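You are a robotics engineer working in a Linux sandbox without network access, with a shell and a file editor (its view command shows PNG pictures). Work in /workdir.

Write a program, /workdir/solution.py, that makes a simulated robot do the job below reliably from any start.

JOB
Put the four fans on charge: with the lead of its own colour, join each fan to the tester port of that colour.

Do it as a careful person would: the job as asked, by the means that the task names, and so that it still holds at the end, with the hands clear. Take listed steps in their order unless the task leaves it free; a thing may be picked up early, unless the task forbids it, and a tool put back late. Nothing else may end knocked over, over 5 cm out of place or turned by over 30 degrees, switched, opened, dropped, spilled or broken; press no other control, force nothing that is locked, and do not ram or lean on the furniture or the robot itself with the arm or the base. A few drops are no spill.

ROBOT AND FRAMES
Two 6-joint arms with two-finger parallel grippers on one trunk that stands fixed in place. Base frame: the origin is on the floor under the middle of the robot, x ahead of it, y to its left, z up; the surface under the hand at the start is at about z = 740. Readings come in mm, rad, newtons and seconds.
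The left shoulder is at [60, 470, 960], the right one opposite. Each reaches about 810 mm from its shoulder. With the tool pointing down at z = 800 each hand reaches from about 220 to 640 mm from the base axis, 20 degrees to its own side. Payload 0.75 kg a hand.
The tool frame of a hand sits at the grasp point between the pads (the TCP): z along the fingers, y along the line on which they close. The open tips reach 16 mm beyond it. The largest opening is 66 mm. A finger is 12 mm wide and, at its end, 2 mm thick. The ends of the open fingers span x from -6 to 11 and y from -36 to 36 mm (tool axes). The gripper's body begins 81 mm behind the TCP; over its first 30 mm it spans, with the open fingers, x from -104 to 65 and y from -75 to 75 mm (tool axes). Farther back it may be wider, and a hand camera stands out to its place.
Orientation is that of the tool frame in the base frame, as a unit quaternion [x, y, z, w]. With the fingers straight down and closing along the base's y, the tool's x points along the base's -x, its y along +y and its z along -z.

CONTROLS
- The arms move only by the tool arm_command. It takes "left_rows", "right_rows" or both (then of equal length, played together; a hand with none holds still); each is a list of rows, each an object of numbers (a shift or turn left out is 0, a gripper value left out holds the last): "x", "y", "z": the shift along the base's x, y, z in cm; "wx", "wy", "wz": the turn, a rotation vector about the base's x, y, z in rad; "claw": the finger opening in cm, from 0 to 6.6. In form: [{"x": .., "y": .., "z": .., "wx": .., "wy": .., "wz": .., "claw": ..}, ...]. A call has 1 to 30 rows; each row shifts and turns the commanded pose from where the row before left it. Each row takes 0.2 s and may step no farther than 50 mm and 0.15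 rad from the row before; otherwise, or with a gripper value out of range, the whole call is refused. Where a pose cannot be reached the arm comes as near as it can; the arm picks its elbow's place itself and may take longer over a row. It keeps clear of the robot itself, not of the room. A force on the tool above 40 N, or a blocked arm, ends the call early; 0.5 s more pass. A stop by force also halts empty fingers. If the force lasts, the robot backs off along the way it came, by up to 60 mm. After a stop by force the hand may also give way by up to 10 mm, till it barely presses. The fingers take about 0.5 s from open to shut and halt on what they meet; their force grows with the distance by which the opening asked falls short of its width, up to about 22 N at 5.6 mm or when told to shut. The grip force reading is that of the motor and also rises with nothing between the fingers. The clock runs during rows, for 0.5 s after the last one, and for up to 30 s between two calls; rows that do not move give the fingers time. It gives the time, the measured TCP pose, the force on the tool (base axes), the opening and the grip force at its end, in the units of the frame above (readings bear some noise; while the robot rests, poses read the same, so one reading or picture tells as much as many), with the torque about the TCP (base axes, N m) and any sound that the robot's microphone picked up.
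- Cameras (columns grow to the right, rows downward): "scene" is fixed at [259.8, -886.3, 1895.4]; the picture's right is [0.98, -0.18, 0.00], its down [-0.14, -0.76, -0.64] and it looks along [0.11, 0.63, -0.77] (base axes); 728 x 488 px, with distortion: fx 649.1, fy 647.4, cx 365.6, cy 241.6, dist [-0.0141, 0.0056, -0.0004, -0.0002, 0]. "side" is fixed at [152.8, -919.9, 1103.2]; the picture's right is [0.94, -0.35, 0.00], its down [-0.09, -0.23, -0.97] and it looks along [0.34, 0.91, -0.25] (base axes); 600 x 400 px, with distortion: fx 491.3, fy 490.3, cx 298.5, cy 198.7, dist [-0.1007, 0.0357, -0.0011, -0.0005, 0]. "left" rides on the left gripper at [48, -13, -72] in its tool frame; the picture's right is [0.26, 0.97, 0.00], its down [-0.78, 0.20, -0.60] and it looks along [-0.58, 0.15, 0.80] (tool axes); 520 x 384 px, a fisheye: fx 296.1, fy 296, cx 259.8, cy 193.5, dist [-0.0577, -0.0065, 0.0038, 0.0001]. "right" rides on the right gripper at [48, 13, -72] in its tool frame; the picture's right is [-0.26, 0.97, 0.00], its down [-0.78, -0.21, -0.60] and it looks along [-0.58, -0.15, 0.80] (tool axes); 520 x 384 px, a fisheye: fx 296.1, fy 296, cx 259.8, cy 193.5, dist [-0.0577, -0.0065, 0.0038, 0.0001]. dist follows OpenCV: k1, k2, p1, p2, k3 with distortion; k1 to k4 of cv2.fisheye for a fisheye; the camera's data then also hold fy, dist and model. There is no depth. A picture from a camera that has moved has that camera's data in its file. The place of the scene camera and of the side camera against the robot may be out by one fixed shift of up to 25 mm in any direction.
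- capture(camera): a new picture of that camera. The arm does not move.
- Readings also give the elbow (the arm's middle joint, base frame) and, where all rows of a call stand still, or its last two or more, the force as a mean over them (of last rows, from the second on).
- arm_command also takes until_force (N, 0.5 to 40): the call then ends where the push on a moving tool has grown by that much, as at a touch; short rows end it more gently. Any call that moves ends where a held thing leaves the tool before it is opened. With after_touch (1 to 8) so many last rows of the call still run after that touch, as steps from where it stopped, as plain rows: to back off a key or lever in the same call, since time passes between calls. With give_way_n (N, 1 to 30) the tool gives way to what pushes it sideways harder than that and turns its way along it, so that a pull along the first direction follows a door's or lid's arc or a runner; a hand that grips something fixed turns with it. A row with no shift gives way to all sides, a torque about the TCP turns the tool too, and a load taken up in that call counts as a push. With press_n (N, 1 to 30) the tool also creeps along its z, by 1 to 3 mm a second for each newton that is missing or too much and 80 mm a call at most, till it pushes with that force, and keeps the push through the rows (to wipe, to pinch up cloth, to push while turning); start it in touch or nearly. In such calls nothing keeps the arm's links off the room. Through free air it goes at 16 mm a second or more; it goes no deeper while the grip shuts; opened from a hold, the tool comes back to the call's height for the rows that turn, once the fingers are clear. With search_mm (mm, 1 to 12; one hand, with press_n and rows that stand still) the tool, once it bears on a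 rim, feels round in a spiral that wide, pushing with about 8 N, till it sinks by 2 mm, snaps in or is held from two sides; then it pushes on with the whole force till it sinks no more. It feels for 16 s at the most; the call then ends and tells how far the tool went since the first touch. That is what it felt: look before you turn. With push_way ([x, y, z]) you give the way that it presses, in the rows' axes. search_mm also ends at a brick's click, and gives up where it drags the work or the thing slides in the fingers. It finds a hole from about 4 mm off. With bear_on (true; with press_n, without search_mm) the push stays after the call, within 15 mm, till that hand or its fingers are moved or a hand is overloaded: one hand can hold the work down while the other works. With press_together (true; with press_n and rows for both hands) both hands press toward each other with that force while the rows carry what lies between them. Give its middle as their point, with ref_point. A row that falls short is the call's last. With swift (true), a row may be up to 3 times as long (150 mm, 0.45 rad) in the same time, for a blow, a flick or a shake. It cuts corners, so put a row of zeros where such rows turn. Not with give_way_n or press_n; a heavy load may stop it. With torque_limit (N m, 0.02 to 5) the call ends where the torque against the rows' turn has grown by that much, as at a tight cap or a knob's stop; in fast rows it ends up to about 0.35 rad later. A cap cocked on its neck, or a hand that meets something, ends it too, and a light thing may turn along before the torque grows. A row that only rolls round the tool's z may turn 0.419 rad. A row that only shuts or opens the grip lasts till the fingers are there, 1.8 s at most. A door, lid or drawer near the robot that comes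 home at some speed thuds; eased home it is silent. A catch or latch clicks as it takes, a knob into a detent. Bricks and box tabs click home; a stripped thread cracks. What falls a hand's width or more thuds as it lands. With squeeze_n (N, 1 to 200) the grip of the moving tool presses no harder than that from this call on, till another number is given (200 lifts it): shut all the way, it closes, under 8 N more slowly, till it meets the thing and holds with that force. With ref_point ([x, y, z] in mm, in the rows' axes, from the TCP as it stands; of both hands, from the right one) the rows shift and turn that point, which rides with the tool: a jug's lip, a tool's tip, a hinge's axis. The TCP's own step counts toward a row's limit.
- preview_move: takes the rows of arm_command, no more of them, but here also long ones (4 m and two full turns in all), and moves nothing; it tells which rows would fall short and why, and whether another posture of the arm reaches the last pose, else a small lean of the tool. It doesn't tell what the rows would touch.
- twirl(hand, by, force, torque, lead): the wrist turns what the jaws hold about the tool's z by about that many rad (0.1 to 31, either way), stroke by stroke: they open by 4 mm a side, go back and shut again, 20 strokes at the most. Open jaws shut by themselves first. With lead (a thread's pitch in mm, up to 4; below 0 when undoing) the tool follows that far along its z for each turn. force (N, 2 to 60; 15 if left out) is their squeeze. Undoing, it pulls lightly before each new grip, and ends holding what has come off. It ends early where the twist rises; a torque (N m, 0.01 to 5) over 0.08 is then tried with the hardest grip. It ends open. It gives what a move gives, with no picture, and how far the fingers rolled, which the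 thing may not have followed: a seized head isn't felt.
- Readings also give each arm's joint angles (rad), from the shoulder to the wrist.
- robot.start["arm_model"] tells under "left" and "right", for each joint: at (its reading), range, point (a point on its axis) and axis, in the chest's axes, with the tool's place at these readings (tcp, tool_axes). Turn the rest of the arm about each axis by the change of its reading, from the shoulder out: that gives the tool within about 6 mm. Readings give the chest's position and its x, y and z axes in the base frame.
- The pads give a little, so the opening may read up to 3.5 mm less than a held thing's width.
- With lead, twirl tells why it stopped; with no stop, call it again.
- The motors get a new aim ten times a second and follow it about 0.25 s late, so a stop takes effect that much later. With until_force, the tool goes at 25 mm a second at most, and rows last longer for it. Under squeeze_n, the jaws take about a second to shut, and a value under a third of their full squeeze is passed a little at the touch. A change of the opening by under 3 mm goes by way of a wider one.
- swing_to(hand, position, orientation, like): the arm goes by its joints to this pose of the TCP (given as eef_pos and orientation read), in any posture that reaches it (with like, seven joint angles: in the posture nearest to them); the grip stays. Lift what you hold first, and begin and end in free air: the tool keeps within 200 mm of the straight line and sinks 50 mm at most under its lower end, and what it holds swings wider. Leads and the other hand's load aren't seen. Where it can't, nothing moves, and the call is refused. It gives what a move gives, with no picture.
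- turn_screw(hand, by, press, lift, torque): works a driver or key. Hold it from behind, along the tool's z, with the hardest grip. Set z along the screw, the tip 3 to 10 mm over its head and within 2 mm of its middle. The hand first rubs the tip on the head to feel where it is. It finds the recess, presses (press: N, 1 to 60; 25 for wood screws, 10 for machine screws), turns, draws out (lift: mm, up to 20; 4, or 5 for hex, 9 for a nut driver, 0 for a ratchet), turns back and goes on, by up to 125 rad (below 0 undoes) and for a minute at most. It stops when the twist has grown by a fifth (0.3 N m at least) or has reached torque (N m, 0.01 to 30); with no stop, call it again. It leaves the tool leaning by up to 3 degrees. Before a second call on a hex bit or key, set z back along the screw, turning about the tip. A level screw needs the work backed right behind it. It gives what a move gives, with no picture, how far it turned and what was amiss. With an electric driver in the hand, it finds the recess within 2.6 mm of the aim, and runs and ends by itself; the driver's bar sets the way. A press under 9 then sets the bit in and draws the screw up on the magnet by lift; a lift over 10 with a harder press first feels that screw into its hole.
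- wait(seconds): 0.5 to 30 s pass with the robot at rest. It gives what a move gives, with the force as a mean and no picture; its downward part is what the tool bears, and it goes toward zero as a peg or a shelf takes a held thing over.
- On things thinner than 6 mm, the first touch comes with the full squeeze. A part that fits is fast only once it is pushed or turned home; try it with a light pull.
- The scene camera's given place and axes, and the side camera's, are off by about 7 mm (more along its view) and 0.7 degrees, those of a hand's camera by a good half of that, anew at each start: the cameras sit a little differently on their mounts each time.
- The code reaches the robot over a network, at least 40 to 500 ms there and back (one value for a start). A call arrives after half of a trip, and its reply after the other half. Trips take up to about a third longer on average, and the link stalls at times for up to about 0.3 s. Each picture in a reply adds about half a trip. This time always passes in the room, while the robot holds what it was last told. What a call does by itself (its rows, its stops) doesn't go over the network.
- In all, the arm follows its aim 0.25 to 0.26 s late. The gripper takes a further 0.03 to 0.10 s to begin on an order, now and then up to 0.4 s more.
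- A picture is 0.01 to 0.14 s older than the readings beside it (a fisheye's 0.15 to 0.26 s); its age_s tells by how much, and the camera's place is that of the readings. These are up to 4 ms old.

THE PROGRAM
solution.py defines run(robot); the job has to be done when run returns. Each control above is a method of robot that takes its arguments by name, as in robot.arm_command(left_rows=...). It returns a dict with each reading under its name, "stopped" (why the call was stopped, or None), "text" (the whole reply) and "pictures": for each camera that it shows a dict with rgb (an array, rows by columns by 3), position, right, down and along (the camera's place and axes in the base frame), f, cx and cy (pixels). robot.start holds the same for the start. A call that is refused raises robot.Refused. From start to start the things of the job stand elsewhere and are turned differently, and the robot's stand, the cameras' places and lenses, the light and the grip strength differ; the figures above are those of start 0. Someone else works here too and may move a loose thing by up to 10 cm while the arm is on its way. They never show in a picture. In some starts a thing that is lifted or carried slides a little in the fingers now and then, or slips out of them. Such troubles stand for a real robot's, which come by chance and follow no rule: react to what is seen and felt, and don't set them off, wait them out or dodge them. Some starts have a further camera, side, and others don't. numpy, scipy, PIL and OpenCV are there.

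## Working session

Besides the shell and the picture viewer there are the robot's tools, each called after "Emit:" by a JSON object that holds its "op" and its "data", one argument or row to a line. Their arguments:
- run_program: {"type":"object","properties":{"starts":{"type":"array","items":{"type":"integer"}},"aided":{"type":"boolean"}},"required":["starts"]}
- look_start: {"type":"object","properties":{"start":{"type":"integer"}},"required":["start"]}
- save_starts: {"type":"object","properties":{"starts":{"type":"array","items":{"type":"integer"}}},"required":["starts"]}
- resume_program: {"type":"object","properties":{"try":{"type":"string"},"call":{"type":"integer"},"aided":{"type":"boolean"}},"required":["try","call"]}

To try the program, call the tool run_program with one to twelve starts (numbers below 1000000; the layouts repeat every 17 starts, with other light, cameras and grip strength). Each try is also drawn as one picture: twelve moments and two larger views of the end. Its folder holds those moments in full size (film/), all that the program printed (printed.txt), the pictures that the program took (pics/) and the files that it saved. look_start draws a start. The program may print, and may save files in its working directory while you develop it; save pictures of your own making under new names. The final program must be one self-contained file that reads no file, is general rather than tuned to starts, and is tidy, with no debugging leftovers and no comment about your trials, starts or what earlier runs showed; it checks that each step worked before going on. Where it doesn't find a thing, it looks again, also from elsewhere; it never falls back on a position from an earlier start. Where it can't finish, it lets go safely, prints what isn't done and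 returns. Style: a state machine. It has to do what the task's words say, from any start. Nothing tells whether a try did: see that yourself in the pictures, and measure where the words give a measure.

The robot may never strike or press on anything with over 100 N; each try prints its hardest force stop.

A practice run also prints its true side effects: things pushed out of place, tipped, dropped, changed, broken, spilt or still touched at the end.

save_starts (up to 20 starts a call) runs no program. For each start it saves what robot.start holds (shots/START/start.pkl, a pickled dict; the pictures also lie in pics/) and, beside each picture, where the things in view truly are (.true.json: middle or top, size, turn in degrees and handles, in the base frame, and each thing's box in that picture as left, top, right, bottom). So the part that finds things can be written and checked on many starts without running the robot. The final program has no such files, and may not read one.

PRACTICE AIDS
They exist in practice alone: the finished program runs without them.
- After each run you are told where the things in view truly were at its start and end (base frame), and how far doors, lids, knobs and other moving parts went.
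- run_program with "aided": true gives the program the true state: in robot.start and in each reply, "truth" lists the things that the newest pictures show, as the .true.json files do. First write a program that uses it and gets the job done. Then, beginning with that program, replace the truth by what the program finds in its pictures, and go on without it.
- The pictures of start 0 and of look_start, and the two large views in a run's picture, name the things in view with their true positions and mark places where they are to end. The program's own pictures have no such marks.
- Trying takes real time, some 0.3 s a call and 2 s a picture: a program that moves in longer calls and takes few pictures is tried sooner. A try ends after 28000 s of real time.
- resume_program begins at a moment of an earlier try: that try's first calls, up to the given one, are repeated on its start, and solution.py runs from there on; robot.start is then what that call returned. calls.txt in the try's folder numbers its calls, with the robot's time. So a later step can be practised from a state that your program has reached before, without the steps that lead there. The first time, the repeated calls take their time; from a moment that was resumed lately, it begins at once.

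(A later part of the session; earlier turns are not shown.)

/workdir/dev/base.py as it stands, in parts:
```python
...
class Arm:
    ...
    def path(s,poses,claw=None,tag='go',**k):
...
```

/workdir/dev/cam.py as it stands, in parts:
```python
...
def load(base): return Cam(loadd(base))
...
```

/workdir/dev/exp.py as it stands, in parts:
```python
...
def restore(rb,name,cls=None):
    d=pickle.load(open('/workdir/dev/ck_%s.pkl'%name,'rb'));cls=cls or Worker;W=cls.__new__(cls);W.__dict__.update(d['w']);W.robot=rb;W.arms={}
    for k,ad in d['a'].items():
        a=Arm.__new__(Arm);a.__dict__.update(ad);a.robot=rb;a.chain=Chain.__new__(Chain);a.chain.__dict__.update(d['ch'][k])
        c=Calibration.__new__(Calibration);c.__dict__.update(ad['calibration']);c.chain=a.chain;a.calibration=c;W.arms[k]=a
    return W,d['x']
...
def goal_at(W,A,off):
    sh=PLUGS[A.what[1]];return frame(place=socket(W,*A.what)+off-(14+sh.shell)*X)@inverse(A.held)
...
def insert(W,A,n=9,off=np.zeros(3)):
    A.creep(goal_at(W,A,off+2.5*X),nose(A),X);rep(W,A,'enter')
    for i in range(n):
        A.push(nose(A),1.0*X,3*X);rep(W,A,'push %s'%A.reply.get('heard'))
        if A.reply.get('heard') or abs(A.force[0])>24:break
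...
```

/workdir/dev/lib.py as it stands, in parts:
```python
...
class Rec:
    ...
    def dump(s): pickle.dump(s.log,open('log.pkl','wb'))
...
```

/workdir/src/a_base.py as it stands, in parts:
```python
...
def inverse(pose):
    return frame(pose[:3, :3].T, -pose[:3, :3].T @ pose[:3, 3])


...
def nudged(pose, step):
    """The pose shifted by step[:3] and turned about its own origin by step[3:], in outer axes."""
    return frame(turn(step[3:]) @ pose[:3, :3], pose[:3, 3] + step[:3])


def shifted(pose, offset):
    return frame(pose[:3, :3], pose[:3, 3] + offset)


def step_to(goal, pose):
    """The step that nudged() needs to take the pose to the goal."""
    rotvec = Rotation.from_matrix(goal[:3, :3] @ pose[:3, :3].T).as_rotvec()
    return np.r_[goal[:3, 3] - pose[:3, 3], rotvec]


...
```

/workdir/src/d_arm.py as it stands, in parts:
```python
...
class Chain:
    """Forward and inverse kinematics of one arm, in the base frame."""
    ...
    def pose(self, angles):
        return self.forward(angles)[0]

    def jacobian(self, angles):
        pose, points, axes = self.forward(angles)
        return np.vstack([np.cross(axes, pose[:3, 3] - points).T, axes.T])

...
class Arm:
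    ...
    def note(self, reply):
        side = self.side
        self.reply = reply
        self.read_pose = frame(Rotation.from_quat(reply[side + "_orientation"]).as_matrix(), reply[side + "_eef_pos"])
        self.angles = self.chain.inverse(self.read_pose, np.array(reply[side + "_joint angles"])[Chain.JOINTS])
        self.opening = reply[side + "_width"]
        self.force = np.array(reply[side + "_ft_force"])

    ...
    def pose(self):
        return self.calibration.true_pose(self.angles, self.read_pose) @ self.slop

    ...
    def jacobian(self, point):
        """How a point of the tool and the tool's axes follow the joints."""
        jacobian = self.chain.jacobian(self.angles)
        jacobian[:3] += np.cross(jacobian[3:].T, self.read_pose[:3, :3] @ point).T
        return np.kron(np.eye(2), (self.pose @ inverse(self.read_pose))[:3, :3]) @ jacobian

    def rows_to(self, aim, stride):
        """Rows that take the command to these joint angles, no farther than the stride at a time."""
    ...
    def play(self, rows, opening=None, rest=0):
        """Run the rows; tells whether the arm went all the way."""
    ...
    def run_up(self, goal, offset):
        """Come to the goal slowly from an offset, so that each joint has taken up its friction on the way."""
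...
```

```bash
cd /workdir && cat > dev/t9.py <<'E'
from exp import *
class RP:
    def __init__(s,LG): s.start=LG[0][2];s.log=LG
def series(run,ck,side):
    LG=pickle.load(open(f'runs/{run}/log.pkl','rb'));rb=RP(LG);W,_=restore(rb,ck);A=W.arms[side];cmd=A.command;out=[]
    for n,k,r in LG:
        if n=='arm_command' and side+'_rows' in k:
            for row in k[side+'_rows']: cmd=nudged(cmd,np.array([row.get(a,0)*(10 if i<3 else 1) for i,a in enumerate(('x','y','z','wx','wy','wz'))]))
            A.note(r)
            if r['stopped']: cmd=A.read_pose
            q=A.angles;qc=A.chain.inverse(cmd,q);J=A.chain.jacobian(q)
            out.append((q,qc,len(k[side+'_rows']),np.array(r[side+'_joint angles'])[Chain.JOINTS],A.force))
    return [np.array(a) for a in zip(*out)]+[J]
if __name__=='__main__':
  np.set_printoptions(precision=1,formatter={'float':lambda x:'%6.1f'%x})
  for run,ck,a,b in (('013_start0','b',0,7),('015_start0','d',7,15)):
    q,qc,n,qr,F,J=series(run,ck,'right')
    for i in range(max(a,1),b):print(n[i],'dqc',(qc[i]-qc[i-1])*1e3,'dq',(q[i]-q[i-1])*1e3,'s',(qc[i]-q[i])*1e3)
    print(J[:3]/1000*10,(qr-q)[a:b]*1e3)
E
python dev/t9.py
```

```text
12 dqc [ -25.1   21.1  -38.4   19.7    2.5  -35.2] dq [ -26.4   21.2  -41.3   27.1    2.0  -45.8] s [  -0.7   19.6  -36.9   10.1   22.7   -5.9]
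7 dqc [ -12.0   15.2  -23.6   -0.0    4.9  -10.5] dq [ -13.0   12.4  -19.0    7.4    2.5  -16.0] s [   0.3   22.5  -41.5    2.7   25.1   -0.5]
4 dqc [  -5.1    8.8  -17.5   -0.0    4.6   -7.9] dq [  -3.8   16.6  -31.2   -2.7   18.4   -1.7] s [  -0.9   14.7  -27.7    5.4   11.4   -6.7]
4 dqc [  -5.5    4.8   -9.6   -0.0   -0.0  -12.0] dq [  -1.7    1.9   -0.7   -0.6   -1.5   -6.9] s [  -4.7   17.6  -36.6    6.0   12.8  -11.8]
5 dqc [ -11.0    0.7   -5.7   -3.4    0.0   -2.9] dq [  -4.4    1.6   -3.8    3.2   -5.1   -9.8] s [ -11.3   16.6  -38.6   -0.6   18.0   -4.9]
5 dqc [ -11.0    0.7   -5.7   -3.4    0.1   -2.9] dq [  -2.4    2.6   -6.9    8.4    4.4   -5.9] s [ -19.9   14.8  -37.4  -12.4   13.7   -1.9]
[[  -1.7   -0.5   -2.8   -0.6   -1.8   -0.0]
 [   3.5   -0.2   -1.1    1.9   -0.7   -0.0]
 [   0.0   -3.9   -2.2    0.3    0.6    0.0]] [[  -1.0    1.1   -1.9    1.8    0.3   -2.1]
 [   1.4    1.0   -1.6    0.7    1.3    0.7]
 [   0.4    0.6   -0.6   -1.7    0.8    2.7]
 [   0.3   -0.0   -0.4    1.0   -0.5   -2.7]
 [   0.0    1.1   -1.7    1.6   -0.1   -2.8]
 [   1.4    1.5   -2.0    0.4    1.1    0.0]
 [  -0.2    0.9   -0.0   -1.0   -1.3    1.0]]
11 dqc [ -19.2   26.2  -41.5    5.3   10.5  -30.6] dq [ -21.5   31.7  -45.7    6.8   13.5  -37.7] s [   0.8   15.2  -22.0   -7.2   11.2    9.7]
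6 dqc [  -4.6   13.5  -29.5    2.0   14.9   -7.6] dq [  -4.2   18.0  -35.1    6.0   19.3  -11.3] s [   0.4   10.7  -16.4  -11.1    6.8   13.4]
3 dqc [  -5.3    3.5   -9.1    2.5   -0.0   -7.5] dq [  -5.8    1.7   -4.6    0.2   -0.7   -4.3] s [   1.0   12.5  -20.9   -8.9    7.6   10.2]
5 dqc [  -5.4   15.5  -27.8    6.1   11.7  -15.0] dq [  -1.4   15.9  -29.4   11.4   11.4  -11.5] s [  -3.0   12.1  -19.3  -14.3    7.9    6.6]
4 dqc [  -8.2    1.7   -6.7   -2.5   -0.6   -2.7] dq [  -0.1    3.4   -5.8    4.1    6.2  -10.7] s [ -11.1   10.5  -20.2  -20.9    1.2   14.6]
4 dqc [  -8.2    1.8   -6.7   -2.6   -0.6   -2.7] dq [  -0.4    1.9   -3.7    2.9    2.9   -1.1] s [ -18.9   10.3  -23.2  -26.4   -2.4   13.0]
4 dqc [  -8.2    1.8   -6.7   -2.6   -0.6   -2.7] dq [  -0.5    2.2   -5.1    3.7    4.5   -0.1] s [ -26.7    9.9  -24.9  -32.6   -7.5   10.4]
4 dqc [  -8.2    1.8   -6.7   -2.6   -0.6   -2.7] dq [  -1.3    1.2   -2.4    4.9   -0.1  -12.8] s [ -33.5   10.5  -29.2  -40.1   -8.1   20.5]
[[  -3.1   -0.0   -1.9   -1.2   -1.0   -0.0]
 [   4.2   -0.0   -1.8    0.9   -1.6   -0.0]
 [   0.0   -5.2   -3.5   -0.6   -0.5   -0.0]] [[   1.0    1.0   -0.1   -0.5    0.7    2.4]
 [   0.2    1.0   -2.0    0.5   -1.6   -2.3]
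 [   1.0    0.4   -0.3    0.2   -0.9   -1.0]
 [   0.5    0.5   -0.9   -4.2   -0.3    3.5]
 [   0.6    2.1   -2.1    0.7    0.6    0.2]
 [   1.0    0.2   -2.4    0.8    1.7   -0.7]
 [  -0.5   -0.0   -0.3   -0.9   -0.9   -0.6]
 [   0.8    0.8    0.1    1.2   -0.8   -1.8]]
```

```bash
cd /workdir && sed -n 88,96p runs/015_start0/calls.txt; cat > solution.py <<'E'
import sys;sys.path.insert(0,'/workdir/dev')
from exp import *
def run(robot):
  rb=Rec(robot)
  try:
    W,_=restore(rb,'e');A=W.arms['right'];A.note(robot.start)
    A.run_up(goal_at(W,A,np.array([-70,0,0])),-20*X)
    for i in range(4):A.play([],rest=1)
    for rep_ in range(2):
      for i in range(24):A.play(A.rows_to(A.chain.inverse(shifted(A.command,X),A.angles),5))
      A.play(A.rows_to(A.chain.inverse(shifted(A.command,-44*X),A.angles),20))
      A.play(A.rows_to(A.chain.inverse(shifted(A.command,20*X),A.angles),3))
    for j in range(6):
      for i in range(10):A.play(A.rows_to(A.aim+np.eye(6)[j]*A.ways*.002,5))
  finally: rb.dump()
E
```

```text
88 101.2 s capture
89 102.5 s arm_command
90 102.6 s capture
91 105.5 s arm_command
92 105.6 s capture
93 108.8 s arm_command
94 111.6 s arm_command
95 111.7 s capture
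96 113.6 s arm_command
```

Emit:
{"op": "resume_program", "data": {
  "try": "015_start0",
  "call": 92
}}

```text
start 0: the program ran to its end; ended at 205 s after 117 calls; force stops 0; side effects: ct lead blue usb c is still touched; picture: runs/016_start0/film.png
truly, at the start (base frame, mm): purple lead middle [317.0, 387.0, 742.0]; purple wide plug middle [434.0, 418.0, 744.0], turned -86.0 degrees; purple narrow plug middle [436.0, 370.0, 744.0], turned -86.0 degrees; green lead middle [428.0, 239.0, 742.0]; green wide plug middle [514.0, 325.0, 744.0], turned -56.0 degrees; green narrow plug middle [540.0, 285.0, 744.0], turned -56.0 degrees; yellow lead middle [291.0, -243.0, 742.0]; yellow wide plug middle [370.0, -151.0, 744.0], turned -52.0 degrees; yellow narrow plug middle [399.0, -190.0, 744.0], turned -52.0 degrees; blue lead middle [513.0, -358.0, 742.0]; blue wide plug middle [629.0, -392.0, 744.0], turned -118.0 degrees; blue narrow plug middle [606.0, -434.0, 744.0], turned -118.0 degrees; hand fan middle [555.0, 159.0, 898.0], turned -90.0 degrees; hand fan middle [555.0, 53.0, 898.0], turned -90.0 degrees; hand fan middle [555.0, -159.0, 898.0], turned -90.0 degrees; hand fan middle [555.0, -53.0, 898.0], turned -90.0 degrees
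truly, at the end (base frame, mm): purple lead middle [317.0, 387.0, 742.0]; purple wide plug middle [434.0, 418.0, 744.0], turned -86.0 degrees; purple narrow plug middle [436.0, 370.0, 744.0], turned -86.0 degrees; green lead middle [428.0, 239.0, 742.0]; green wide plug middle [514.0, 325.0, 744.0], turned -56.0 degrees; green narrow plug middle [540.0, 285.0, 744.0], turned -56.0 degrees; yellow lead middle [291.0, -243.0, 742.0]; yellow wide plug middle [370.0, -151.0, 744.0], turned -52.0 degrees; yellow narrow plug middle [399.0, -190.0, 744.0], turned -52.0 degrees; blue lead middle [343.0, -123.0, 783.0]; blue wide plug middle [447.0, -42.0, 771.0], turned -90.0 degrees; blue narrow plug middle [445.0, -164.0, 865.0], turned -90.0 degrees; hand fan middle [555.0, -159.0, 898.0], turned -90.0 degrees; hand fan middle [555.0, -53.0, 898.0], turned -90.0 degrees; hand fan middle [555.0, 53.0, 898.0], turned -90.0 degrees; hand fan middle [555.0, 159.0, 898.0], turned -90.0 degrees
```

```bash
cd /workdir && cat > dev/t10.py <<'E'
from t9 import *
np.set_printoptions(precision=1,formatter={'float':lambda x:'%5.1f'%x})
q,qc,n,qr,F,J=series('016_start0','e','right')
C=restore(RP([[0,0,0]]),'e')[0].arms['right'].chain
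for i in range(len(q)):print(i,'qc',(qc[i]-qc[0])*1e3,'s',(qc[i]-q[i])*1e3,'sr',((qc[i]-qr[i])*1e3).round().astype(int),'lag',step_to(C.pose(qc[i]),C.pose(q[i]))[:3])
E
python dev/t10.py
```

```text
0 qc [  0.0   0.0   0.0   0.0   0.0   0.0] s [  0.4  24.3 -28.2  -8.5  13.1   6.6] sr [  0  23 -26 -10  12   6] lag [  5.2   2.9  -2.7]
1 qc [  0.0   0.0  -0.0  -0.0   0.0   0.0] s [  2.0  22.6 -25.4  -9.7  12.9   9.2] sr [  1  21 -24 -10  12   9] lag [  4.3   2.9  -2.7]
2 qc [  0.0   0.0  -0.0  -0.0   0.0   0.0] s [  2.2  22.4 -24.3 -10.3  12.2  10.2] sr [  1  21 -22 -10  12   9] lag [  4.1   2.8  -2.9]
3 qc [ -0.0   0.0  -0.0   0.0   0.0  -0.0] s [  1.8  22.3 -24.4  -7.3  13.0   7.4] sr [  1  21 -22 -10  12   9] lag [  3.9   2.7  -3.0]
4 qc [ -0.0   0.0  -0.0   0.0   0.0  -0.0] s [  1.6  22.3 -24.0  -7.5  12.5   7.6] sr [  1  20 -22 -10  12   9] lag [  3.9   2.6  -3.1]
5 qc [ -1.7   1.9  -3.1   1.2   0.2  -2.9] s [  0.1  22.3 -25.2  -6.3  12.8   4.9] sr [  0  20 -22  -8  12   8] lag [  4.5   2.3  -2.8]
6 qc [ -3.5   3.8  -6.3   2.5   0.4  -5.8] s [  0.8  19.5 -21.2  -9.3  10.0  10.7] sr [  0  18 -21  -8  10   9] lag [  4.0   2.1  -2.5]
7 qc [ -5.2   5.7  -9.4   3.8   0.7  -8.7] s [ -0.2  18.2 -20.2 -10.0  11.6   9.7] sr [  0  17 -20  -9  10   7] lag [  4.1   1.2  -2.2]
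8 qc [ -6.9   7.6 -12.6   5.0   0.9 -11.6] s [  0.8  18.1 -19.4 -10.5  11.0   9.4] sr [  1  17 -20 -10  10  10] lag [  3.7   1.5  -2.4]
9 qc [ -8.6   9.5 -15.7   6.3   1.2 -14.5] s [  2.6  17.0 -22.0  -9.9  10.5  10.1] sr [  2  16 -21  -8  11   8] lag [  3.8   3.0  -1.0]
10 qc [-10.3  11.3 -18.7   7.3   1.3 -17.1] s [  2.3  17.1 -21.7 -10.5  10.4  12.4] sr [  2  16 -22  -7  11  10] lag [  3.8   2.8  -1.1]
11 qc [-12.1  13.3 -22.1   8.8   1.7 -20.3] s [  0.2  17.7 -20.7  -8.5  10.8   9.2] sr [  0  16 -18  -9  11  10] lag [  4.0   1.7  -1.9]
12 qc [-13.8  15.2 -25.3  10.1   2.0 -23.2] s [ -0.2  16.1 -20.4  -6.5   9.9   7.3] sr [  1  17 -20  -8  12   9] lag [  4.0   1.8  -1.3]
13 qc [-15.5  17.1 -28.5  11.4   2.3 -26.1] s [  0.8  18.6 -23.4  -7.9  13.0  10.5] sr [  0  17 -22  -6  11   8] lag [  4.2   2.1  -1.6]
14 qc [-17.2  19.0 -31.7  12.6   2.6 -29.0] s [ -0.5  16.2 -21.3  -8.0   7.2   6.5] sr [  0  17 -23  -7  11   7] lag [  4.6   2.3  -0.9]
15 qc [-18.8  21.0 -35.0  13.9   2.9 -31.9] s [ -1.3  16.7 -22.3  -5.4  10.4   5.0] sr [ -1  16 -22  -6  11   7] lag [  4.6   1.7  -1.1]
16 qc [-20.5  22.9 -38.2  15.2   3.3 -34.8] s [ -0.6  16.5 -23.3  -8.3  10.8   7.4] sr [ -1  15 -22  -7  12   6] lag [  4.9   2.0  -0.5]
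17 qc [-22.2  24.8 -41.5  16.5   3.6 -37.6] s [  0.4  17.6 -24.5  -8.3  10.8   6.3] sr [ -1  17 -26  -5  12   5] lag [  4.8   2.6  -0.7]
18 qc [-23.9  26.8 -44.7  17.8   3.9 -40.5] s [  0.7  19.5 -27.1  -4.9  13.0   5.8] sr [  1  17 -25  -6  12   5] lag [  4.7   3.0  -1.1]
19 qc [-25.5  28.7 -48.0  19.1   4.3 -43.4] s [  2.9  17.5 -25.2  -7.5  10.8   8.2] sr [  3  17 -25  -6  13   8] lag [  4.1   3.8  -0.5]
20 qc [-27.2  30.7 -51.3  20.4   4.6 -46.3] s [  1.6  18.9 -27.1  -6.8  10.7   6.3] sr [  1  18 -29  -4  13   5] lag [  4.8   3.7  -0.6]
21 qc [-28.8  32.7 -54.6  21.7   5.0 -49.2] s [  0.6  21.1 -27.5  -6.6  13.2   4.9] sr [  0  20 -27  -5  14   4] lag [  4.9   2.8  -1.7]
22 qc [-30.5  34.6 -57.9  23.0   5.4 -52.1] s [ -0.9  20.1 -24.2  -6.4  13.6   5.6] sr [ -1  18 -23  -7  12   8] lag [  4.6   1.4  -2.3]
23 qc [-32.1  36.6 -61.3  24.3   5.8 -55.0] s [ -0.5  18.0 -21.9  -8.2  11.0   7.9] sr [ -1  18 -22  -7  12   7] lag [  4.4   1.5  -1.8]
24 qc [-33.8  38.6 -64.6  25.6   6.2 -57.8] s [ -0.8  17.1 -22.5  -7.2  12.1   6.4] sr [  0  17 -23  -6  13   6] lag [  4.5   1.4  -1.3]
25 qc [-35.4  40.6 -67.9  26.9   6.6 -60.7] s [  1.0  18.5 -24.9  -7.3  13.7   7.7] sr [  1  19 -24  -9  13   8] lag [  4.3   2.3  -1.3]
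26 qc [-37.0  42.6 -71.3  28.3   7.0 -63.6] s [  2.0  19.3 -23.4 -10.2  14.0  11.1] sr [  1  19 -23  -8  14  10] lag [  3.9   2.1  -2.0]
27 qc [-38.6  44.6 -74.7  29.6   7.4 -66.5] s [  0.9  19.1 -24.0  -9.4  14.1   9.2] sr [  0  18 -22  -9  12   9] lag [  4.3   1.8  -1.8]
28 qc [-40.2  46.6 -78.1  30.9   7.9 -69.4] s [  1.5  19.3 -25.9  -7.1  13.6   6.1] sr [  2  18 -25  -8  12   7] lag [  4.3   2.7  -1.4]
29 qc [ 36.0 -36.6  60.3 -24.1  -2.5  58.2] s [  4.5 -17.7  -8.5  -6.8   6.5   6.6] sr [  5 -20  -6  -9   6   8] lag [  1.9   3.5  11.2]
30 qc [  0.0  -0.0   0.1  -0.0  -0.0   0.0] s [  1.3  18.2 -25.0  -6.1   7.9   6.4] sr [  0  18 -26  -6   9   6] lag [  4.5   3.9  -0.7]
31 qc [ -1.7   1.8  -3.0   1.2   0.2  -2.9] s [  1.3  20.3 -27.3  -6.0   8.0   6.3] sr [  2  20 -27  -6  10   6] lag [  4.9   4.3  -1.0]
32 qc [ -3.5   3.7  -6.2   2.5   0.4  -5.8] s [  4.4  20.2 -24.9  -9.4   9.2  11.9] sr [  4  20 -25  -8  10  10] lag [  3.7   4.5  -1.6]
33 qc [ -5.2   5.6  -9.3   3.7   0.6  -8.7] s [  2.7  18.3 -23.4  -8.8   8.8   9.9] sr [  2  17 -24  -7  10   7] lag [  3.9   3.7  -1.2]
34 qc [ -6.9   7.5 -12.5   5.0   0.9 -11.6] s [  1.7  17.0 -19.8  -7.5   9.1   8.4] sr [  2  15 -20  -8  10  10] lag [  3.3   2.5  -1.8]
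35 qc [ -8.6   9.4 -15.5   6.1   1.0 -14.2] s [  1.5  14.3 -17.6 -11.1   8.8  12.7] sr [  0  14 -19  -9  10   9] lag [  3.4   1.9  -1.0]
36 qc [-10.3  11.3 -18.7   7.3   1.3 -17.1] s [  0.6  14.8 -17.7  -8.7  10.9   9.7] sr [  0  14 -17  -9  10  10] lag [  3.3   1.3  -1.4]
37 qc [-12.0  13.2 -21.9   8.6   1.6 -20.0] s [  1.0  14.0 -19.1  -9.5   9.6   8.5] sr [  0  15 -20  -8  10   9] lag [  3.7   2.0  -0.5]
38 qc [-13.7  15.1 -25.2  10.1   2.0 -23.1] s [  4.7  15.5 -20.4 -11.0  11.7  14.7] sr [  4  15 -19  -8  11  13] lag [  2.8   3.2  -0.8]
39 qc [-15.4  17.0 -28.2  11.2   2.1 -25.8] s [  2.6  15.9 -20.3  -9.3   7.9  10.4] sr [  2  17 -22  -7  11  10] lag [  3.5   3.1  -1.0]
40 qc [-17.1  19.0 -31.6  12.6   2.6 -28.9] s [  0.1  18.9 -24.0  -5.8  10.2   4.9] sr [  0  18 -25  -7  11   7] lag [  4.4   2.6  -1.6]
41 qc [-18.8  20.9 -34.9  13.9   2.9 -31.8] s [ -0.3  16.5 -21.5  -5.8   9.9   4.4] sr [  1  16 -21  -8  11   7] lag [  4.1   2.0  -1.2]
42 qc [-20.5  22.9 -38.1  15.2   3.2 -34.7] s [  2.0  16.4 -21.8  -6.3  11.3   6.8] sr [  2  17 -20  -9  12  11] lag [  3.4   2.7  -1.1]
43 qc [-22.2  24.8 -41.4  16.5   3.5 -37.6] s [  3.3  16.1 -21.5  -8.9   9.1  10.3] sr [  2  17 -24  -7  12   8] lag [  3.4   3.4  -0.8]
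44 qc [-23.8  26.7 -44.7  17.8   3.9 -40.5] s [  2.9  15.2 -20.3  -6.8  11.4   8.1] sr [  3  15 -20  -9  12  10] lag [  2.9   2.7  -1.0]
45 qc [-25.5  28.7 -47.9  19.1   4.2 -43.4] s [  3.1  17.2 -21.3  -7.5  10.6   9.1] sr [  3  17 -21  -8  13  12] lag [  3.1   3.0  -1.6]
46 qc [-27.2  30.7 -51.2  20.4   4.6 -46.3] s [  2.8  16.4 -19.1  -9.8  11.6  12.4] sr [  2  16 -19  -9  13  12] lag [  2.9   2.1  -1.8]
47 qc [-28.8  32.6 -54.5  21.7   5.0 -49.2] s [  2.5  15.5 -21.6  -6.1  12.0   6.8] sr [  3  14 -21  -8  14   9] lag [  3.2   2.7  -0.8]
48 qc [-30.5  34.6 -57.8  23.0   5.3 -52.0] s [  2.1  15.1 -18.2  -9.5  11.5  11.5] sr [  1  15 -17  -9  14  12] lag [  2.9   1.7  -1.5]
49 qc [-32.1  36.6 -61.2  24.3   5.7 -54.9] s [  0.6  17.5 -22.7  -6.3  15.1   6.5] sr [ -1  17 -20  -7  14   9] lag [  3.7   1.5  -1.6]
50 qc [-33.7  38.5 -64.5  25.6   6.1 -57.8] s [  1.5  18.8 -24.1  -8.0  13.1   9.1] sr [  2  19 -23  -8  13  11] lag [  4.0   2.4  -1.6]
51 qc [-35.3  40.5 -67.6  26.7   6.4 -60.4] s [  1.7  16.5 -20.3  -9.2  11.7  10.7] sr [  1  17 -20  -9  13  11] lag [  3.4   1.9  -1.6]
52 qc [-37.0  42.5 -71.2  28.2   7.0 -63.6] s [ -0.1  16.6 -23.7  -6.5  13.8   6.0] sr [ -1  17 -23  -7  14   7] lag [  4.3   1.7  -0.8]
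53 qc [-38.6  44.5 -74.6  29.6   7.4 -66.4] s [ -1.6  18.4 -25.9  -5.8  13.5   4.0] sr [ -2  18 -26  -6  14   5] lag [  5.1   1.6  -1.0]
54 qc [-40.2  46.5 -78.0  30.9   7.8 -69.3] s [  2.3  19.8 -26.2 -11.2  13.2  11.7] sr [  2  20 -25 -10  14  10] lag [  4.5   2.9  -1.3]
55 qc [ 36.1 -36.6  60.4 -24.1  -2.6  58.2] s [ 12.9 -16.8  -7.5 -10.7  10.7  17.1] sr [ 12 -18  -4 -13   7  19] lag [ -0.7   5.3  10.6]
56 qc [  0.1  -0.1   0.2  -0.1  -0.1   0.1] s [  2.4  18.2 -22.3  -9.2   7.8  10.2] sr [  2  18 -22  -8   9   9] lag [  3.9   3.5  -1.4]
57 qc [ -1.9  -0.1   0.2  -0.1  -0.1   0.1] s [  3.6  18.0 -22.3  -9.9   9.5  13.5] sr [  4  18 -22 -10   9  13] lag [  3.5   3.6  -1.3]
58 qc [ -3.9  -0.1   0.2  -0.1  -0.1   0.1] s [  1.8  17.7 -21.1 -10.6   8.8  14.5] sr [  2  16 -20 -10   9  13] lag [  3.9   2.7  -1.5]
59 qc [ -5.9  -0.1   0.2  -0.1  -0.1   0.1] s [  0.1  16.7 -16.2 -10.3   1.2  13.0] sr [  0  16 -15 -10   2  13] lag [  3.9   2.3  -2.3]
60 qc [ -7.9  -0.1   0.2  -0.1  -0.1   0.1] s [ -0.7  16.7 -14.8 -15.1   1.1  15.9] sr [ -2  16 -14 -13  -1  13] lag [  4.3   1.5  -2.5]
61 qc [ -9.9  -0.1   0.2  -0.1  -0.1   0.1] s [ -0.4  15.8 -11.6 -15.7  -2.0  17.6] sr [ -1  14 -12 -13  -1  15] lag [  3.8   1.4  -2.9]
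62 qc [-11.9  -0.1   0.3  -0.1  -0.3   0.2] s [  1.6  16.0 -12.4 -16.5   0.1  21.6] sr [  1  14 -12 -13  -1  18] lag [  3.3   1.9  -2.8]
63 qc [-13.9  -0.1   0.3  -0.1  -0.3   0.2] s [ -0.5  15.3 -10.8 -12.9  -2.2  17.6] sr [  1  14 -12 -13  -1  18] lag [  3.4   1.3  -3.1]
64 qc [-15.9  -0.2   0.5  -0.2  -0.5   0.2] s [  0.6  14.9 -10.5 -14.8   0.9  13.0] sr [  0  14 -12 -13   2  13] lag [  3.0   1.1  -3.0]
65 qc [-17.9  -0.2   0.6  -0.2  -0.6   0.2] s [  1.0  14.6 -10.7 -13.7   0.1  12.6] sr [  2  14 -12 -15   2  13] lag [  2.8   1.5  -2.9]
66 qc [-20.0  -0.2   0.7  -0.2  -0.8   0.3] s [  0.7  14.4 -10.7 -14.1   1.0  14.2] sr [  2  14 -10 -15   2  15] lag [  2.9   1.2  -2.8]
67 qc [-19.9   1.7   0.9  -0.3  -1.0   0.4] s [  1.0  16.0  -9.9 -15.5   2.5  15.2] sr [  2  16  -9 -15   4  15] lag [  2.6   0.7  -3.8]
68 qc [-19.9   3.7   0.9  -0.3  -1.0   0.4] s [  2.3  18.7 -12.1 -13.7   8.8  13.4] sr [  2  17 -11 -13   8  13] lag [  2.0   0.5  -4.7]
69 qc [-19.9   5.7   0.9  -0.3  -1.0   0.4] s [  2.2  18.8 -12.9  -9.8   7.5  10.4] sr [  2  17 -11 -10   6  11] lag [  1.9   1.0  -4.7]
70 qc [-19.9   7.7   0.9  -0.3  -1.0   0.4] s [  1.5  19.9 -11.7  -8.6   5.2   9.5] sr [  2  19 -11 -10   6  11] lag [  1.8   0.9  -5.6]
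71 qc [-19.9   9.7   0.9  -0.3  -1.0   0.4] s [  2.1  19.9 -11.7  -6.4   5.2   8.2] sr [  2  17 -11  -6   6   8] lag [  1.4   1.2  -5.7]
72 qc [-19.9  11.7   0.9  -0.3  -1.0   0.4] s [  2.5  19.4 -10.7  -4.8   5.4   9.1] sr [  2  19 -11  -4   6   8] lag [  0.8   1.2  -5.9]
73 qc [-19.9  13.7   0.9  -0.3  -1.0   0.4] s [  2.3  16.7 -11.1  -4.9   8.7   7.3] sr [  2  16 -11  -3   9   4] lag [  0.9   0.8  -4.6]
74 qc [-19.9  15.7   1.0  -0.5  -1.1   0.6] s [  1.9  14.4 -11.2  -8.5   6.8  11.0] sr [  2  13 -11  -8   7  12] lag [  1.7   0.9  -3.2]
75 qc [-19.9  17.6   1.2  -0.7  -1.2   0.8] s [  1.9  16.2 -11.1  -8.5   6.9  11.0] sr [  2  15 -11  -8   7  12] lag [  1.6   0.8  -4.1]
76 qc [-19.9  19.6   1.2  -0.7  -1.2   0.8] s [  2.4  18.2 -11.6  -8.3   7.5  11.2] sr [  2  17 -11  -6   7   9] lag [  1.3   0.9  -4.9]
77 qc [-19.9  19.6  -0.7  -0.8  -1.3   0.9] s [  1.7  13.2 -12.3  -6.9   5.3   7.2] sr [  2  14 -13  -7   7   9] lag [  2.0   1.5  -2.3]
78 qc [-19.9  19.6  -2.6  -0.9  -1.4   1.0] s [  2.3  12.4 -13.2 -10.2   5.1  12.3] sr [  2  12 -13  -9   7  12] lag [  2.5   1.9  -1.4]
79 qc [-19.9  19.5  -4.5  -1.0  -1.5   1.1] s [  2.5  12.0 -14.9 -10.5   5.6  14.6] sr [  2  12 -15 -11   7  12] lag [  2.8   2.3  -0.7]
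80 qc [-19.9  19.5  -6.4  -1.0  -1.7   1.2] s [  2.5  11.3 -14.6 -10.4   2.4  15.7] sr [  3  12 -15 -11   5  14] lag [  3.0   2.9  -0.3]
81 qc [-19.9  19.4  -8.3  -1.1  -1.8   1.3] s [  3.1  11.9 -17.2  -5.4   6.0  11.9] sr [  3  12 -16  -5   7  10] lag [  2.6   3.3  -0.2]
82 qc [-19.9  19.4 -10.3  -1.1  -1.8   1.3] s [  3.2  11.5 -18.2  -5.9   5.6  12.6] sr [  3  12 -17  -5   7  10] lag [  2.9   3.7   0.3]
83 qc [-19.9  19.4 -12.2  -1.1  -1.9   1.4] s [  2.5  11.1 -13.4  -8.7   3.2  11.5] sr [  3  10 -13 -11   5  14] lag [  2.5   2.5  -0.8]
84 qc [-19.8  19.3 -14.1  -1.2  -2.0   1.5] s [  3.4  11.1 -14.6 -13.3   4.0  15.6] sr [  3  10 -14 -12   5  14] lag [  2.9   2.8  -0.1]
85 qc [-19.8  19.3 -15.9  -1.2  -2.1   1.6] s [  2.4  11.2 -17.3  -4.1   5.7   5.6] sr [  3  10 -16  -7   5  11] lag [  2.8   3.2   0.1]
86 qc [-19.8  19.3 -17.8  -1.3  -2.1   1.7] s [  2.4  10.1 -15.5  -5.9   3.4   7.9] sr [  3  10 -16  -7   4  11] lag [  2.7   3.2   0.2]
87 qc [-19.8  19.2 -17.7   0.7  -2.2   1.8] s [  3.6  11.0 -15.3  -6.2   5.3  12.6] sr [  3  10 -14  -5   4  11] lag [  2.2   3.2  -0.3]
88 qc [-19.8  19.2 -17.6   2.6  -2.3   1.9] s [  3.2  10.6 -14.7  -7.6   4.9  10.5] sr [  3  10 -12  -8   4  13] lag [  2.4   2.9  -0.2]
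89 qc [-19.8  19.1 -17.5   4.6  -2.4   2.0] s [  3.3  10.2 -13.5  -6.1   4.4  11.3] sr [  3  10 -12  -6   4  13] lag [  1.9   2.9  -0.4]
90 qc [-19.7  19.1 -17.4   6.5  -2.5   2.1] s [  3.9  10.4 -13.5  -8.3   5.4  14.6] sr [  3  10 -12 -10   4  15] lag [  1.9   2.8  -0.5]
91 qc [-19.7  19.1 -17.3   8.4  -2.6   2.2] s [  3.9  10.0 -12.8  -6.5   5.1  14.9] sr [  3  10 -12  -8   4  15] lag [  1.6   2.8  -0.6]
92 qc [-19.7  19.0 -17.3  10.4  -2.7   2.3] s [  3.5   9.8 -12.8  -2.1   6.7   8.3] sr [  3   8 -11  -6   6  13] lag [  1.2   2.6  -0.8]
93 qc [-19.7  19.0 -17.2  12.3  -2.7   2.4] s [  3.2   9.2 -12.2  -0.0   6.5   8.0] sr [  3   8 -11  -4   7  13] lag [  0.9   2.4  -0.9]
94 qc [-19.7  19.0 -17.1  14.2  -2.8   2.5] s [  4.1   9.5 -12.2  -2.3   7.7  11.6] sr [  3   7 -10  -3   7  13] lag [  0.8   2.4  -0.9]
95 qc [-19.6  19.0 -17.0  16.2  -2.8   2.6] s [  4.1   9.4 -12.1  -0.4   7.7  11.7] sr [  3   7 -10  -2   7  14] lag [  0.6   2.5  -1.0]
96 qc [-19.6  18.9 -16.9  18.1  -2.9   2.6] s [  3.8   9.0 -11.3   1.8   6.7   1.2] sr [  3   7 -10   0   7   4] lag [  0.4   2.5  -1.1]
97 qc [-19.6  18.9 -16.8  18.1  -0.9   2.7] s [  3.8   8.8 -11.3   1.9   8.8   1.0] sr [  3   7 -10   0   9   4] lag [  0.2   2.2  -1.1]
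98 qc [-19.6  18.9 -16.8  18.0   1.0   2.8] s [  3.5   8.7 -11.2   2.0  10.6   0.7] sr [  3   7 -10   0  11   4] lag [  0.2   1.7  -1.2]
99 qc [-19.6  18.9 -16.8  18.0   3.0   2.8] s [  3.9   9.7 -13.2 -10.7  12.9  11.7] sr [  3   7 -10 -12  10  14] lag [  1.6   1.2  -0.4]
100 qc [-19.6  18.9 -16.8  18.0   5.0   2.8] s [  3.4   8.7 -11.6  -9.8  12.3  11.4] sr [  3   7 -10 -12  12  14] lag [  1.4   0.8  -0.4]
101 qc [-19.6  18.9 -16.8  18.0   7.0   2.8] s [  3.4   8.7 -11.6  -9.8  14.3  11.4] sr [  3   7 -10 -12  12  14] lag [  1.3   0.5  -0.5]
102 qc [-19.6  18.9 -16.8  18.0   9.0   2.8] s [  3.8   8.5 -11.7  -9.7  16.7  11.5] sr [  3   7 -10 -12  14  14] lag [  1.0   0.2  -0.5]
103 qc [-19.6  18.9 -16.8  18.0  11.0   2.8] s [  3.8   8.5 -11.7  -9.7  18.7  11.5] sr [  3   7 -10 -12  16  14] lag [  0.9  -0.2  -0.5]
104 qc [-19.6  18.8 -16.7  18.0  12.9   2.8] s [  3.8   7.6  -9.4 -11.1   3.6  12.8] sr [  3   7  -8 -12   4  14] lag [  1.6   2.1  -0.2]
105 qc [-19.5  18.8 -16.6  17.9  14.9   2.9] s [  4.0   7.6  -8.9 -11.5   5.3  13.4] sr [  3   6  -8 -12   5  14] lag [  1.3   1.7  -0.4]
106 qc [-19.5  18.8 -16.6  17.8  16.8   3.1] s [  4.2   7.5  -8.4 -11.8   6.9  14.0] sr [  3   6  -8 -12   7  14] lag [  1.1   1.3  -0.5]
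107 qc [-19.5  18.7 -16.5  17.7  16.7   1.2] s [  4.4   7.3  -8.0 -12.1   6.8  12.4] sr [  5   6  -8 -12   7  12] lag [  1.0   1.3  -0.5]
108 qc [-19.5  18.7 -16.5  17.6  16.6  -0.7] s [  4.6   7.1  -7.7 -12.3   6.7  10.8] sr [  5   6  -6 -12   5  10] lag [  0.9   1.4  -0.5]
109 qc [-19.5  18.7 -16.5  17.6  16.6  -2.7] s [  5.0   6.5  -6.0 -18.6   5.0  24.5] sr [  5   6  -6 -16   5  24] lag [  1.2   1.2  -0.3]
110 qc [-19.5  18.7 -16.5  17.6  16.6  -4.7] s [  5.4   5.7  -4.8 -17.8   3.0  22.9] sr [  5   6  -6 -18   5  22] lag [  0.9   1.5  -0.3]
111 qc [-19.5  18.7 -16.5  17.6  16.6  -6.7] s [  5.6   5.5  -4.4 -17.9   2.9  21.2] sr [  5   6  -6 -18   5  20] lag [  0.8   1.5  -0.3]
112 qc [-19.5  18.7 -16.5  17.6  16.6  -8.7] s [  6.0   6.2  -6.3 -15.8   6.7  17.0] sr [  5   6  -4 -18   5  18] lag [  0.6   1.5  -0.3]
113 qc [-19.5  18.7 -16.4  17.6  16.6 -10.6] s [  5.5   5.0  -4.0  -4.9   3.4   4.0] sr [ 5  6 -4 -6  5  5] lag [ -0.7   2.0  -1.0]
114 qc [-19.5  18.6 -16.4  17.5  16.5 -12.5] s [  6.2   6.6  -7.4  -6.2   8.8  10.1] sr [ 5  6 -4 -7  5 10] lag [ -0.4   1.9  -0.8]
115 qc [-19.5  18.6 -16.3  17.4  16.5 -14.4] s [  5.9   5.7  -6.2  -6.0   6.4   8.3] sr [ 5  6 -6 -7  5  9] lag [ -0.4   2.0  -0.7]
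116 qc [-19.4  18.6 -16.3  17.3  16.4 -16.3] s [  5.9   5.7  -6.1  -6.0   6.4   6.4] sr [ 5  6 -6 -7  5  7] lag [ -0.4   2.0  -0.7]
```

```bash
cd /workdir && cat > dev/t10.py <<'E'
from t9 import *
np.set_printoptions(precision=1,formatter={'float':lambda x:'%5.1f'%x})
q,qc,n,qr,F,J=series('016_start0','e','right')
C=restore(RP([[0,0,0]]),'e')[0].arms['right'].chain
k=np.array([1,1,1,1e3,1e3,1e3])
for i in list(range(5,29))+list(range(57,len(q))):print(i,'dcmd',step_to(C.pose(qc[i]),C.pose(qc[i-1]))*k,'dpose',step_to(C.pose(q[i]),C.pose(q[i-1]))*k,'dqr',((qr[i]-qr[i-1])*1e3).round().astype(int),'lagR',(step_to(C.pose(qc[i]),C.pose(q[i]))*k)[3:])
E
python dev/t10.py | sed -n '1,12p;25,36p;55,90p'
```

```text
5 dcmd [  1.0  -0.0  -0.0   0.0  -0.0   0.0] dpose [  0.4   0.3  -0.3   0.0   0.0   0.0] dqr [ 0  2 -3  0  0 -2] lagR [ -9.4  -1.4  -6.8]
6 dcmd [  1.0  -0.0  -0.0   0.0  -0.0  -0.0] dpose [  1.5   0.2  -0.3  -2.5   1.9   1.4] dqr [-2  4 -4  1  2 -4] lagR [ -7.0  -3.3  -8.2]
7 dcmd [  1.0  -0.0  -0.0   0.0  -0.0  -0.0] dpose [  0.9   0.9  -0.3   1.9   0.0   0.5] dqr [-2  3 -5  2  0 -1] lagR [ -8.9  -3.3  -8.7]
8 dcmd [  1.0  -0.0  -0.0   0.0  -0.0  -0.0] dpose [  1.4  -0.3   0.2   0.5   0.0  -1.9] dqr [-2  2 -3  2  0 -6] lagR [ -9.4  -3.3  -6.7]
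9 dcmd [  1.0  -0.0  -0.0   0.0  -0.0  -0.0] dpose [  0.9  -1.5  -1.4  -3.9   2.4  -1.0] dqr [-3  3 -2  0  0 -1] lagR [ -5.5  -5.7  -5.7]
10 dcmd [  1.0  -0.0  -0.0   0.1  -0.1  -0.0] dpose [  0.9   0.2   0.1  -0.5  -0.0   1.9] dqr [-2  2 -2  0  0 -4] lagR [ -4.9  -5.8  -7.7]
11 dcmd [  1.0   0.0   0.0  -0.1   0.1   0.0] dpose [  0.9   1.1   0.8   2.0  -2.4   0.5] dqr [ 0  2 -7  3  0 -3] lagR [ -7.0  -3.3  -8.2]
12 dcmd [  1.0  -0.0  -0.0   0.0  -0.0   0.0] dpose [  1.0  -0.1  -0.6  -1.9  -0.0  -0.5] dqr [-2  1 -2  0  0 -2] lagR [ -5.0  -3.3  -7.6]
13 dcmd [  1.0  -0.0  -0.0   0.0  -0.0  -0.0] dpose [  0.8  -0.3   0.3   1.4   0.0   2.4] dqr [-1  2 -1  0  1 -2] lagR [ -6.4  -3.3 -10.1]
14 dcmd [  1.0  -0.0  -0.0   0.0  -0.0   0.0] dpose [  0.6  -0.2  -0.7  -2.9   2.4  -4.9] dqr [-2  2 -2  2  0 -2] lagR [ -3.6  -5.7  -5.2]
15 dcmd [  1.0  -0.0  -0.0   0.0  -0.0   0.0] dpose [  1.0   0.6   0.2   1.4  -2.4   2.5] dqr [ 0  2 -4  0  0 -3] lagR [ -5.0  -3.3  -7.6]
16 dcmd [  1.0  -0.0  -0.0   0.0  -0.0   0.0] dpose [  0.7  -0.3  -0.6  -0.0   2.4  -0.0] dqr [-2  3 -3  2  0 -2] lagR [ -5.0  -5.7  -7.6]
57 dcmd [  0.6  -0.8  -0.0   0.0  -0.0  -2.0] dpose [  1.0  -0.9  -0.1  -0.0   0.0  -0.0] dqr [-4  0  0  2  0 -4] lagR [ -3.6  -5.7  -7.1]
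58 dcmd [  0.6  -0.8  -0.0   0.0  -0.0  -2.0] dpose [  0.2   0.1   0.2   0.0  -0.0  -0.0] dqr [ 0  2 -2  0  0  0] lagR [ -3.6  -5.7  -9.1]
59 dcmd [  0.6  -0.8  -0.0   0.0  -0.0  -2.0] dpose [  0.7  -0.4   0.8  -2.8  -0.0  -4.9] dqr [ 0  0 -5  0  7  0] lagR [ -0.8  -5.6  -6.2]
60 dcmd [  0.6  -0.8  -0.0   0.0  -0.0  -2.0] dpose [  0.2   0.1   0.2   2.4   1.9  -1.4] dqr [ 0  0 -1  3  3  0] lagR [ -3.2  -7.6  -6.8]
61 dcmd [  0.6  -0.8  -0.0   0.0  -0.0  -2.0] dpose [  1.1  -0.7   0.4  -1.4  -0.0  -2.4] dqr [-3  2 -2  0  0 -2] lagR [ -1.8  -7.6  -6.4]
62 dcmd [  0.6  -0.8  -0.0   0.1  -0.0  -1.9] dpose [  1.1  -1.3  -0.1  -0.0  -0.0  -0.0] dqr [-4  0  0  0  0 -3] lagR [ -1.7  -7.6  -8.3]
63 dcmd [  0.6  -0.8  -0.0   0.0  -0.0  -2.0] dpose [  0.5  -0.2   0.3  -1.4  -1.9  -2.4] dqr [-2  0  0  0  0  0] lagR [ -0.3  -5.6  -7.8]
64 dcmd [  0.6  -0.8  -0.0   0.1  -0.0  -1.9] dpose [  1.0  -0.5  -0.1   5.9  -0.0  -6.7] dqr [-1  0  0  0 -3  5] lagR [ -6.2  -5.6  -3.1]
65 dcmd [  0.6  -0.8  -0.0   0.1  -0.0  -1.9] dpose [  0.7  -1.2  -0.2  -1.4  -0.0  -2.4] dqr [-4  0  0  2  0  0] lagR [ -4.7  -5.6  -2.6]
66 dcmd [  0.6  -0.8  -0.0   0.1  -0.0  -1.9] dpose [  0.5  -0.5  -0.1  -0.0   0.0   0.0] dqr [-2  0 -2  0  0 -2] lagR [ -4.7  -5.6  -4.5]
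67 dcmd [ -0.1  -0.1  -1.0  -1.4   1.3   0.1] dpose [  0.2   0.4  -0.0   1.9  -0.0   0.5] dqr [ 0  0  0  0 -2  0] lagR [ -8.0  -4.3  -5.0]
68 dcmd [ -0.1  -0.1  -1.0  -1.4   1.4  -0.0] dpose [  0.5   0.1  -0.0   3.9  -2.4   1.0] dqr [ 0  1  2 -2 -4  2] lagR [-13.3  -0.5  -6.0]
87 dcmd [ -0.2   0.1  -0.1   1.2   1.2  -1.1] dpose [  0.3   0.1   0.4   1.4   0.0   2.4] dqr [ 0  0 -2  0  0  0] lagR [  1.4  -4.9  -6.4]
88 dcmd [ -0.2   0.1  -0.1   1.2   1.2  -1.1] dpose [ -0.4   0.4  -0.2   3.0   1.9  -3.4] dqr [ 0  0 -2  5  0 -2] lagR [ -0.3  -5.7  -4.1]
89 dcmd [ -0.2   0.1  -0.1   1.2   1.2  -1.1] dpose [  0.2   0.1   0.1   0.0  -0.0  -0.0] dqr [0 0 0 0 0 0] lagR [  0.9  -4.5  -5.2]
90 dcmd [ -0.2   0.1  -0.1   1.2   1.2  -1.1] dpose [ -0.2   0.2  -0.1   1.9   1.9   0.5] dqr [ 0  0  0  6  0 -2] lagR [  0.2  -5.2  -6.8]
91 dcmd [ -0.2   0.1  -0.1   1.2   1.2  -1.1] dpose [  0.1   0.1   0.0   0.0  -0.0  -0.0] dqr [0 0 0 0 0 0] lagR [  1.4  -4.1  -7.9]
92 dcmd [ -0.2   0.1  -0.1   1.2   1.2  -1.1] dpose [  0.2   0.3   0.1   3.0  -1.9  -3.4] dqr [ 0  2  0  0 -2  2] lagR [ -0.4  -0.9  -5.6]
93 dcmd [ -0.2   0.1  -0.1   1.2   1.2  -1.1] dpose [  0.0   0.2  -0.1   0.0  -0.0  -0.0] dqr [ 0  0  0  0 -1  0] lagR [  0.8   0.3  -6.7]
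94 dcmd [ -0.2   0.1  -0.1   1.2   1.2  -1.1] dpose [ -0.1   0.1  -0.1   1.9   1.9   0.5] dqr [ 0  0 -1  1  0  0] lagR [  0.0  -0.4  -8.3]
95 dcmd [ -0.2   0.1  -0.1   1.2   1.2  -1.1] dpose [  0.0   0.0   0.0  -0.0   0.0   0.0] dqr [0 0 0 0 0 0] lagR [  1.2   0.7  -9.3]
96 dcmd [ -0.2   0.1  -0.1   1.2   1.2  -1.1] dpose [  0.0   0.1   0.0   4.5  -0.0  -9.2] dqr [ 0  0  0  0  0 10] lagR [ -2.1   2.0  -1.2]
97 dcmd [ -0.1  -0.4  -0.1  -1.6   0.7  -0.9] dpose [  0.0   0.0  -0.1   0.0   0.0   0.0] dqr [0 0 0 0 0 0] lagR [ -3.7   2.7  -2.1]
98 dcmd [ -0.1  -0.4  -0.1  -1.6   0.7  -0.9] dpose [ -0.1   0.1   0.0   0.0   0.0   0.0] dqr [0 0 0 0 0 0] lagR [ -5.3   3.5  -3.0]
99 dcmd [ -0.1  -0.4  -0.1  -1.6   0.8  -0.9] dpose [ -1.6   0.1  -0.9   1.5   8.2   2.5] dqr [  0   0   0  12   3 -10] lagR [ -8.4  -4.0  -6.4]
100 dcmd [ -0.1  -0.4  -0.1  -1.6   0.8  -0.9] dpose [  0.1  -0.0   0.0  -1.9   0.0  -0.5] dqr [0 0 0 0 0 0] lagR [ -8.1  -3.3  -6.8]
101 dcmd [ -0.1  -0.4  -0.1  -1.6   0.8  -0.9] dpose [ -0.0   0.0   0.0  -0.0   0.0   0.0] dqr [0 0 0 0 2 0] lagR [ -9.7  -2.6  -7.7]
102 dcmd [ -0.1  -0.4  -0.1  -1.6   0.8  -0.9] dpose [  0.1  -0.1  -0.1  -0.0   0.0   0.0] dqr [0 0 0 0 0 0] lagR [-11.3  -1.8  -8.6]
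103 dcmd [ -0.1  -0.4  -0.1  -1.6   0.8  -0.9] dpose [  0.0   0.0   0.0  -0.0  -0.0  -0.0] dqr [0 0 0 0 0 0] lagR [-13.0  -1.1  -9.5]
104 dcmd [ -0.1  -0.4  -0.1  -1.6   0.7  -0.9] dpose [ -0.8  -2.6  -0.4 -12.5   6.4  -7.4] dqr [ 0  0 -2  0 14  0] lagR [ -2.0  -6.8  -3.0]
105 dcmd [ -0.1  -0.4  -0.1  -1.6   0.7  -0.9] dpose [  0.1  -0.0   0.1  -0.0  -0.0  -0.0] dqr [0 1 0 0 0 0] lagR [ -3.6  -6.1  -3.9]
106 dcmd [ -0.1  -0.4  -0.1  -1.6   0.7  -0.9] dpose [  0.1  -0.0   0.1   0.0  -0.0  -0.0] dqr [0 0 0 0 0 0] lagR [ -5.2  -5.4  -4.8]
107 dcmd [  0.0   0.0   0.0  -0.9  -0.0   1.7] dpose [  0.1  -0.0   0.0   0.0  -0.0   0.0] dqr [-2  0  0  0  0  0] lagR [ -6.1  -5.4  -3.0]
108 dcmd [  0.0   0.0   0.0  -0.9  -0.0   1.7] dpose [  0.1   0.0   0.0  -0.0   0.0  -0.0] dqr [ 0  0 -2  0  2  0] lagR [ -7.0  -5.5  -1.3]
109 dcmd [  0.0   0.0   0.0  -1.0   0.0   1.8] dpose [ -0.3   0.2  -0.2  -4.4   4.0   9.2] dqr [  0   0   0   4   0 -16] lagR [ -3.6  -9.4  -8.7]
110 dcmd [  0.0   0.0   0.0  -1.0   0.0   1.8] dpose [  0.3  -0.3   0.0  -1.9   0.0  -0.5] dqr [0 0 0 2 0 0] lagR [ -2.6  -9.4  -6.4]
111 dcmd [  0.0   0.0   0.0  -1.0   0.0   1.8] dpose [  0.1  -0.0  -0.0   0.0   0.0  -0.0] dqr [0 0 0 0 0 0] lagR [ -3.5  -9.4  -4.7]
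112 dcmd [  0.0   0.0   0.0  -1.0   0.0   1.8] dpose [  0.2   0.0   0.0   1.9  -1.9   0.5] dqr [ 0  0 -2  0  0  0] lagR [ -6.4  -7.4  -3.4]
113 dcmd [ -0.0  -0.0   0.0  -1.0   0.0   1.8] dpose [  1.3  -0.5   0.7  -2.9  -6.3  -4.8] dqr [  0   0   0 -12   0  11] lagR [ -4.4  -1.0   3.1]
114 dcmd [ -0.0  -0.0   0.0  -0.9  -0.0   1.7] dpose [ -0.3   0.1  -0.2  -0.1   0.1   8.2] dqr [ 0  0  0  1  0 -7] lagR [ -5.3  -1.1  -3.4]
115 dcmd [ -0.0  -0.0   0.0  -0.9  -0.0   1.7] dpose [  0.0  -0.1  -0.1  -1.9   0.5  -0.5] dqr [0 0 2 0 0 0] lagR [ -4.3  -1.6  -1.1]
116 dcmd [ -0.0  -0.0   0.0  -0.9   0.0   1.7] dpose [  0.0   0.0   0.0  -0.0  -0.0  -0.0] dqr [0 0 0 0 0 0] lagR [ -5.3  -1.7   0.6]
```

```bash
cd /workdir && cat > solution.py <<'E'
import sys;sys.path.insert(0,'/workdir/dev')
from exp import *
np.set_printoptions(precision=1,formatter={'float':lambda x:'%5.1f'%x})
def run(robot):
  rb=Rec(robot)
  try:
    W,_=restore(rb,'e');A=W.arms['right'];A.note(robot.start)
    A.run_up(goal_at(W,A,np.array([-70,0,0])),-20*X)
    k=np.array([1,1,1,1e3,1e3,1e3]);q0=np.array(A.reply['right_joint angles'])[Chain.JOINTS]
    def show(t):print(t,step_to(A.command,A.read_pose)*k,((A.aim-np.array(A.reply['right_joint angles'])[Chain.JOINTS])*1e3).round().astype(int),A.force)
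    def go(rows):
        for row in rows:A.command=nudged(A.command,np.array([row.get(a,0)*(10 if i<3 else 1) for i,a in enumerate(('x','y','z','wx','wy','wz'))]))
        A.play(rows)
    show('start')
    for i in range(4):A.note(rb.wait(seconds=8));show('wait')
    for i in range(5):go([{'x':0.}]*30);show('zero')
    for i in range(5):go([{'x':0.004}]*30);show('tiny x')
    for i in range(5):go([{'wz':0.0004}]*30);show('tiny wz')
    for amp in (.05,.2,.5):
      for i in range(4):go([{'y':amp},{'y':-amp}]*10);show('dither %g'%amp)
    for i in range(3):A.note(rb.wait(seconds=8));show('wait')
  finally: rb.dump()
E
```

```text
(no output)
```

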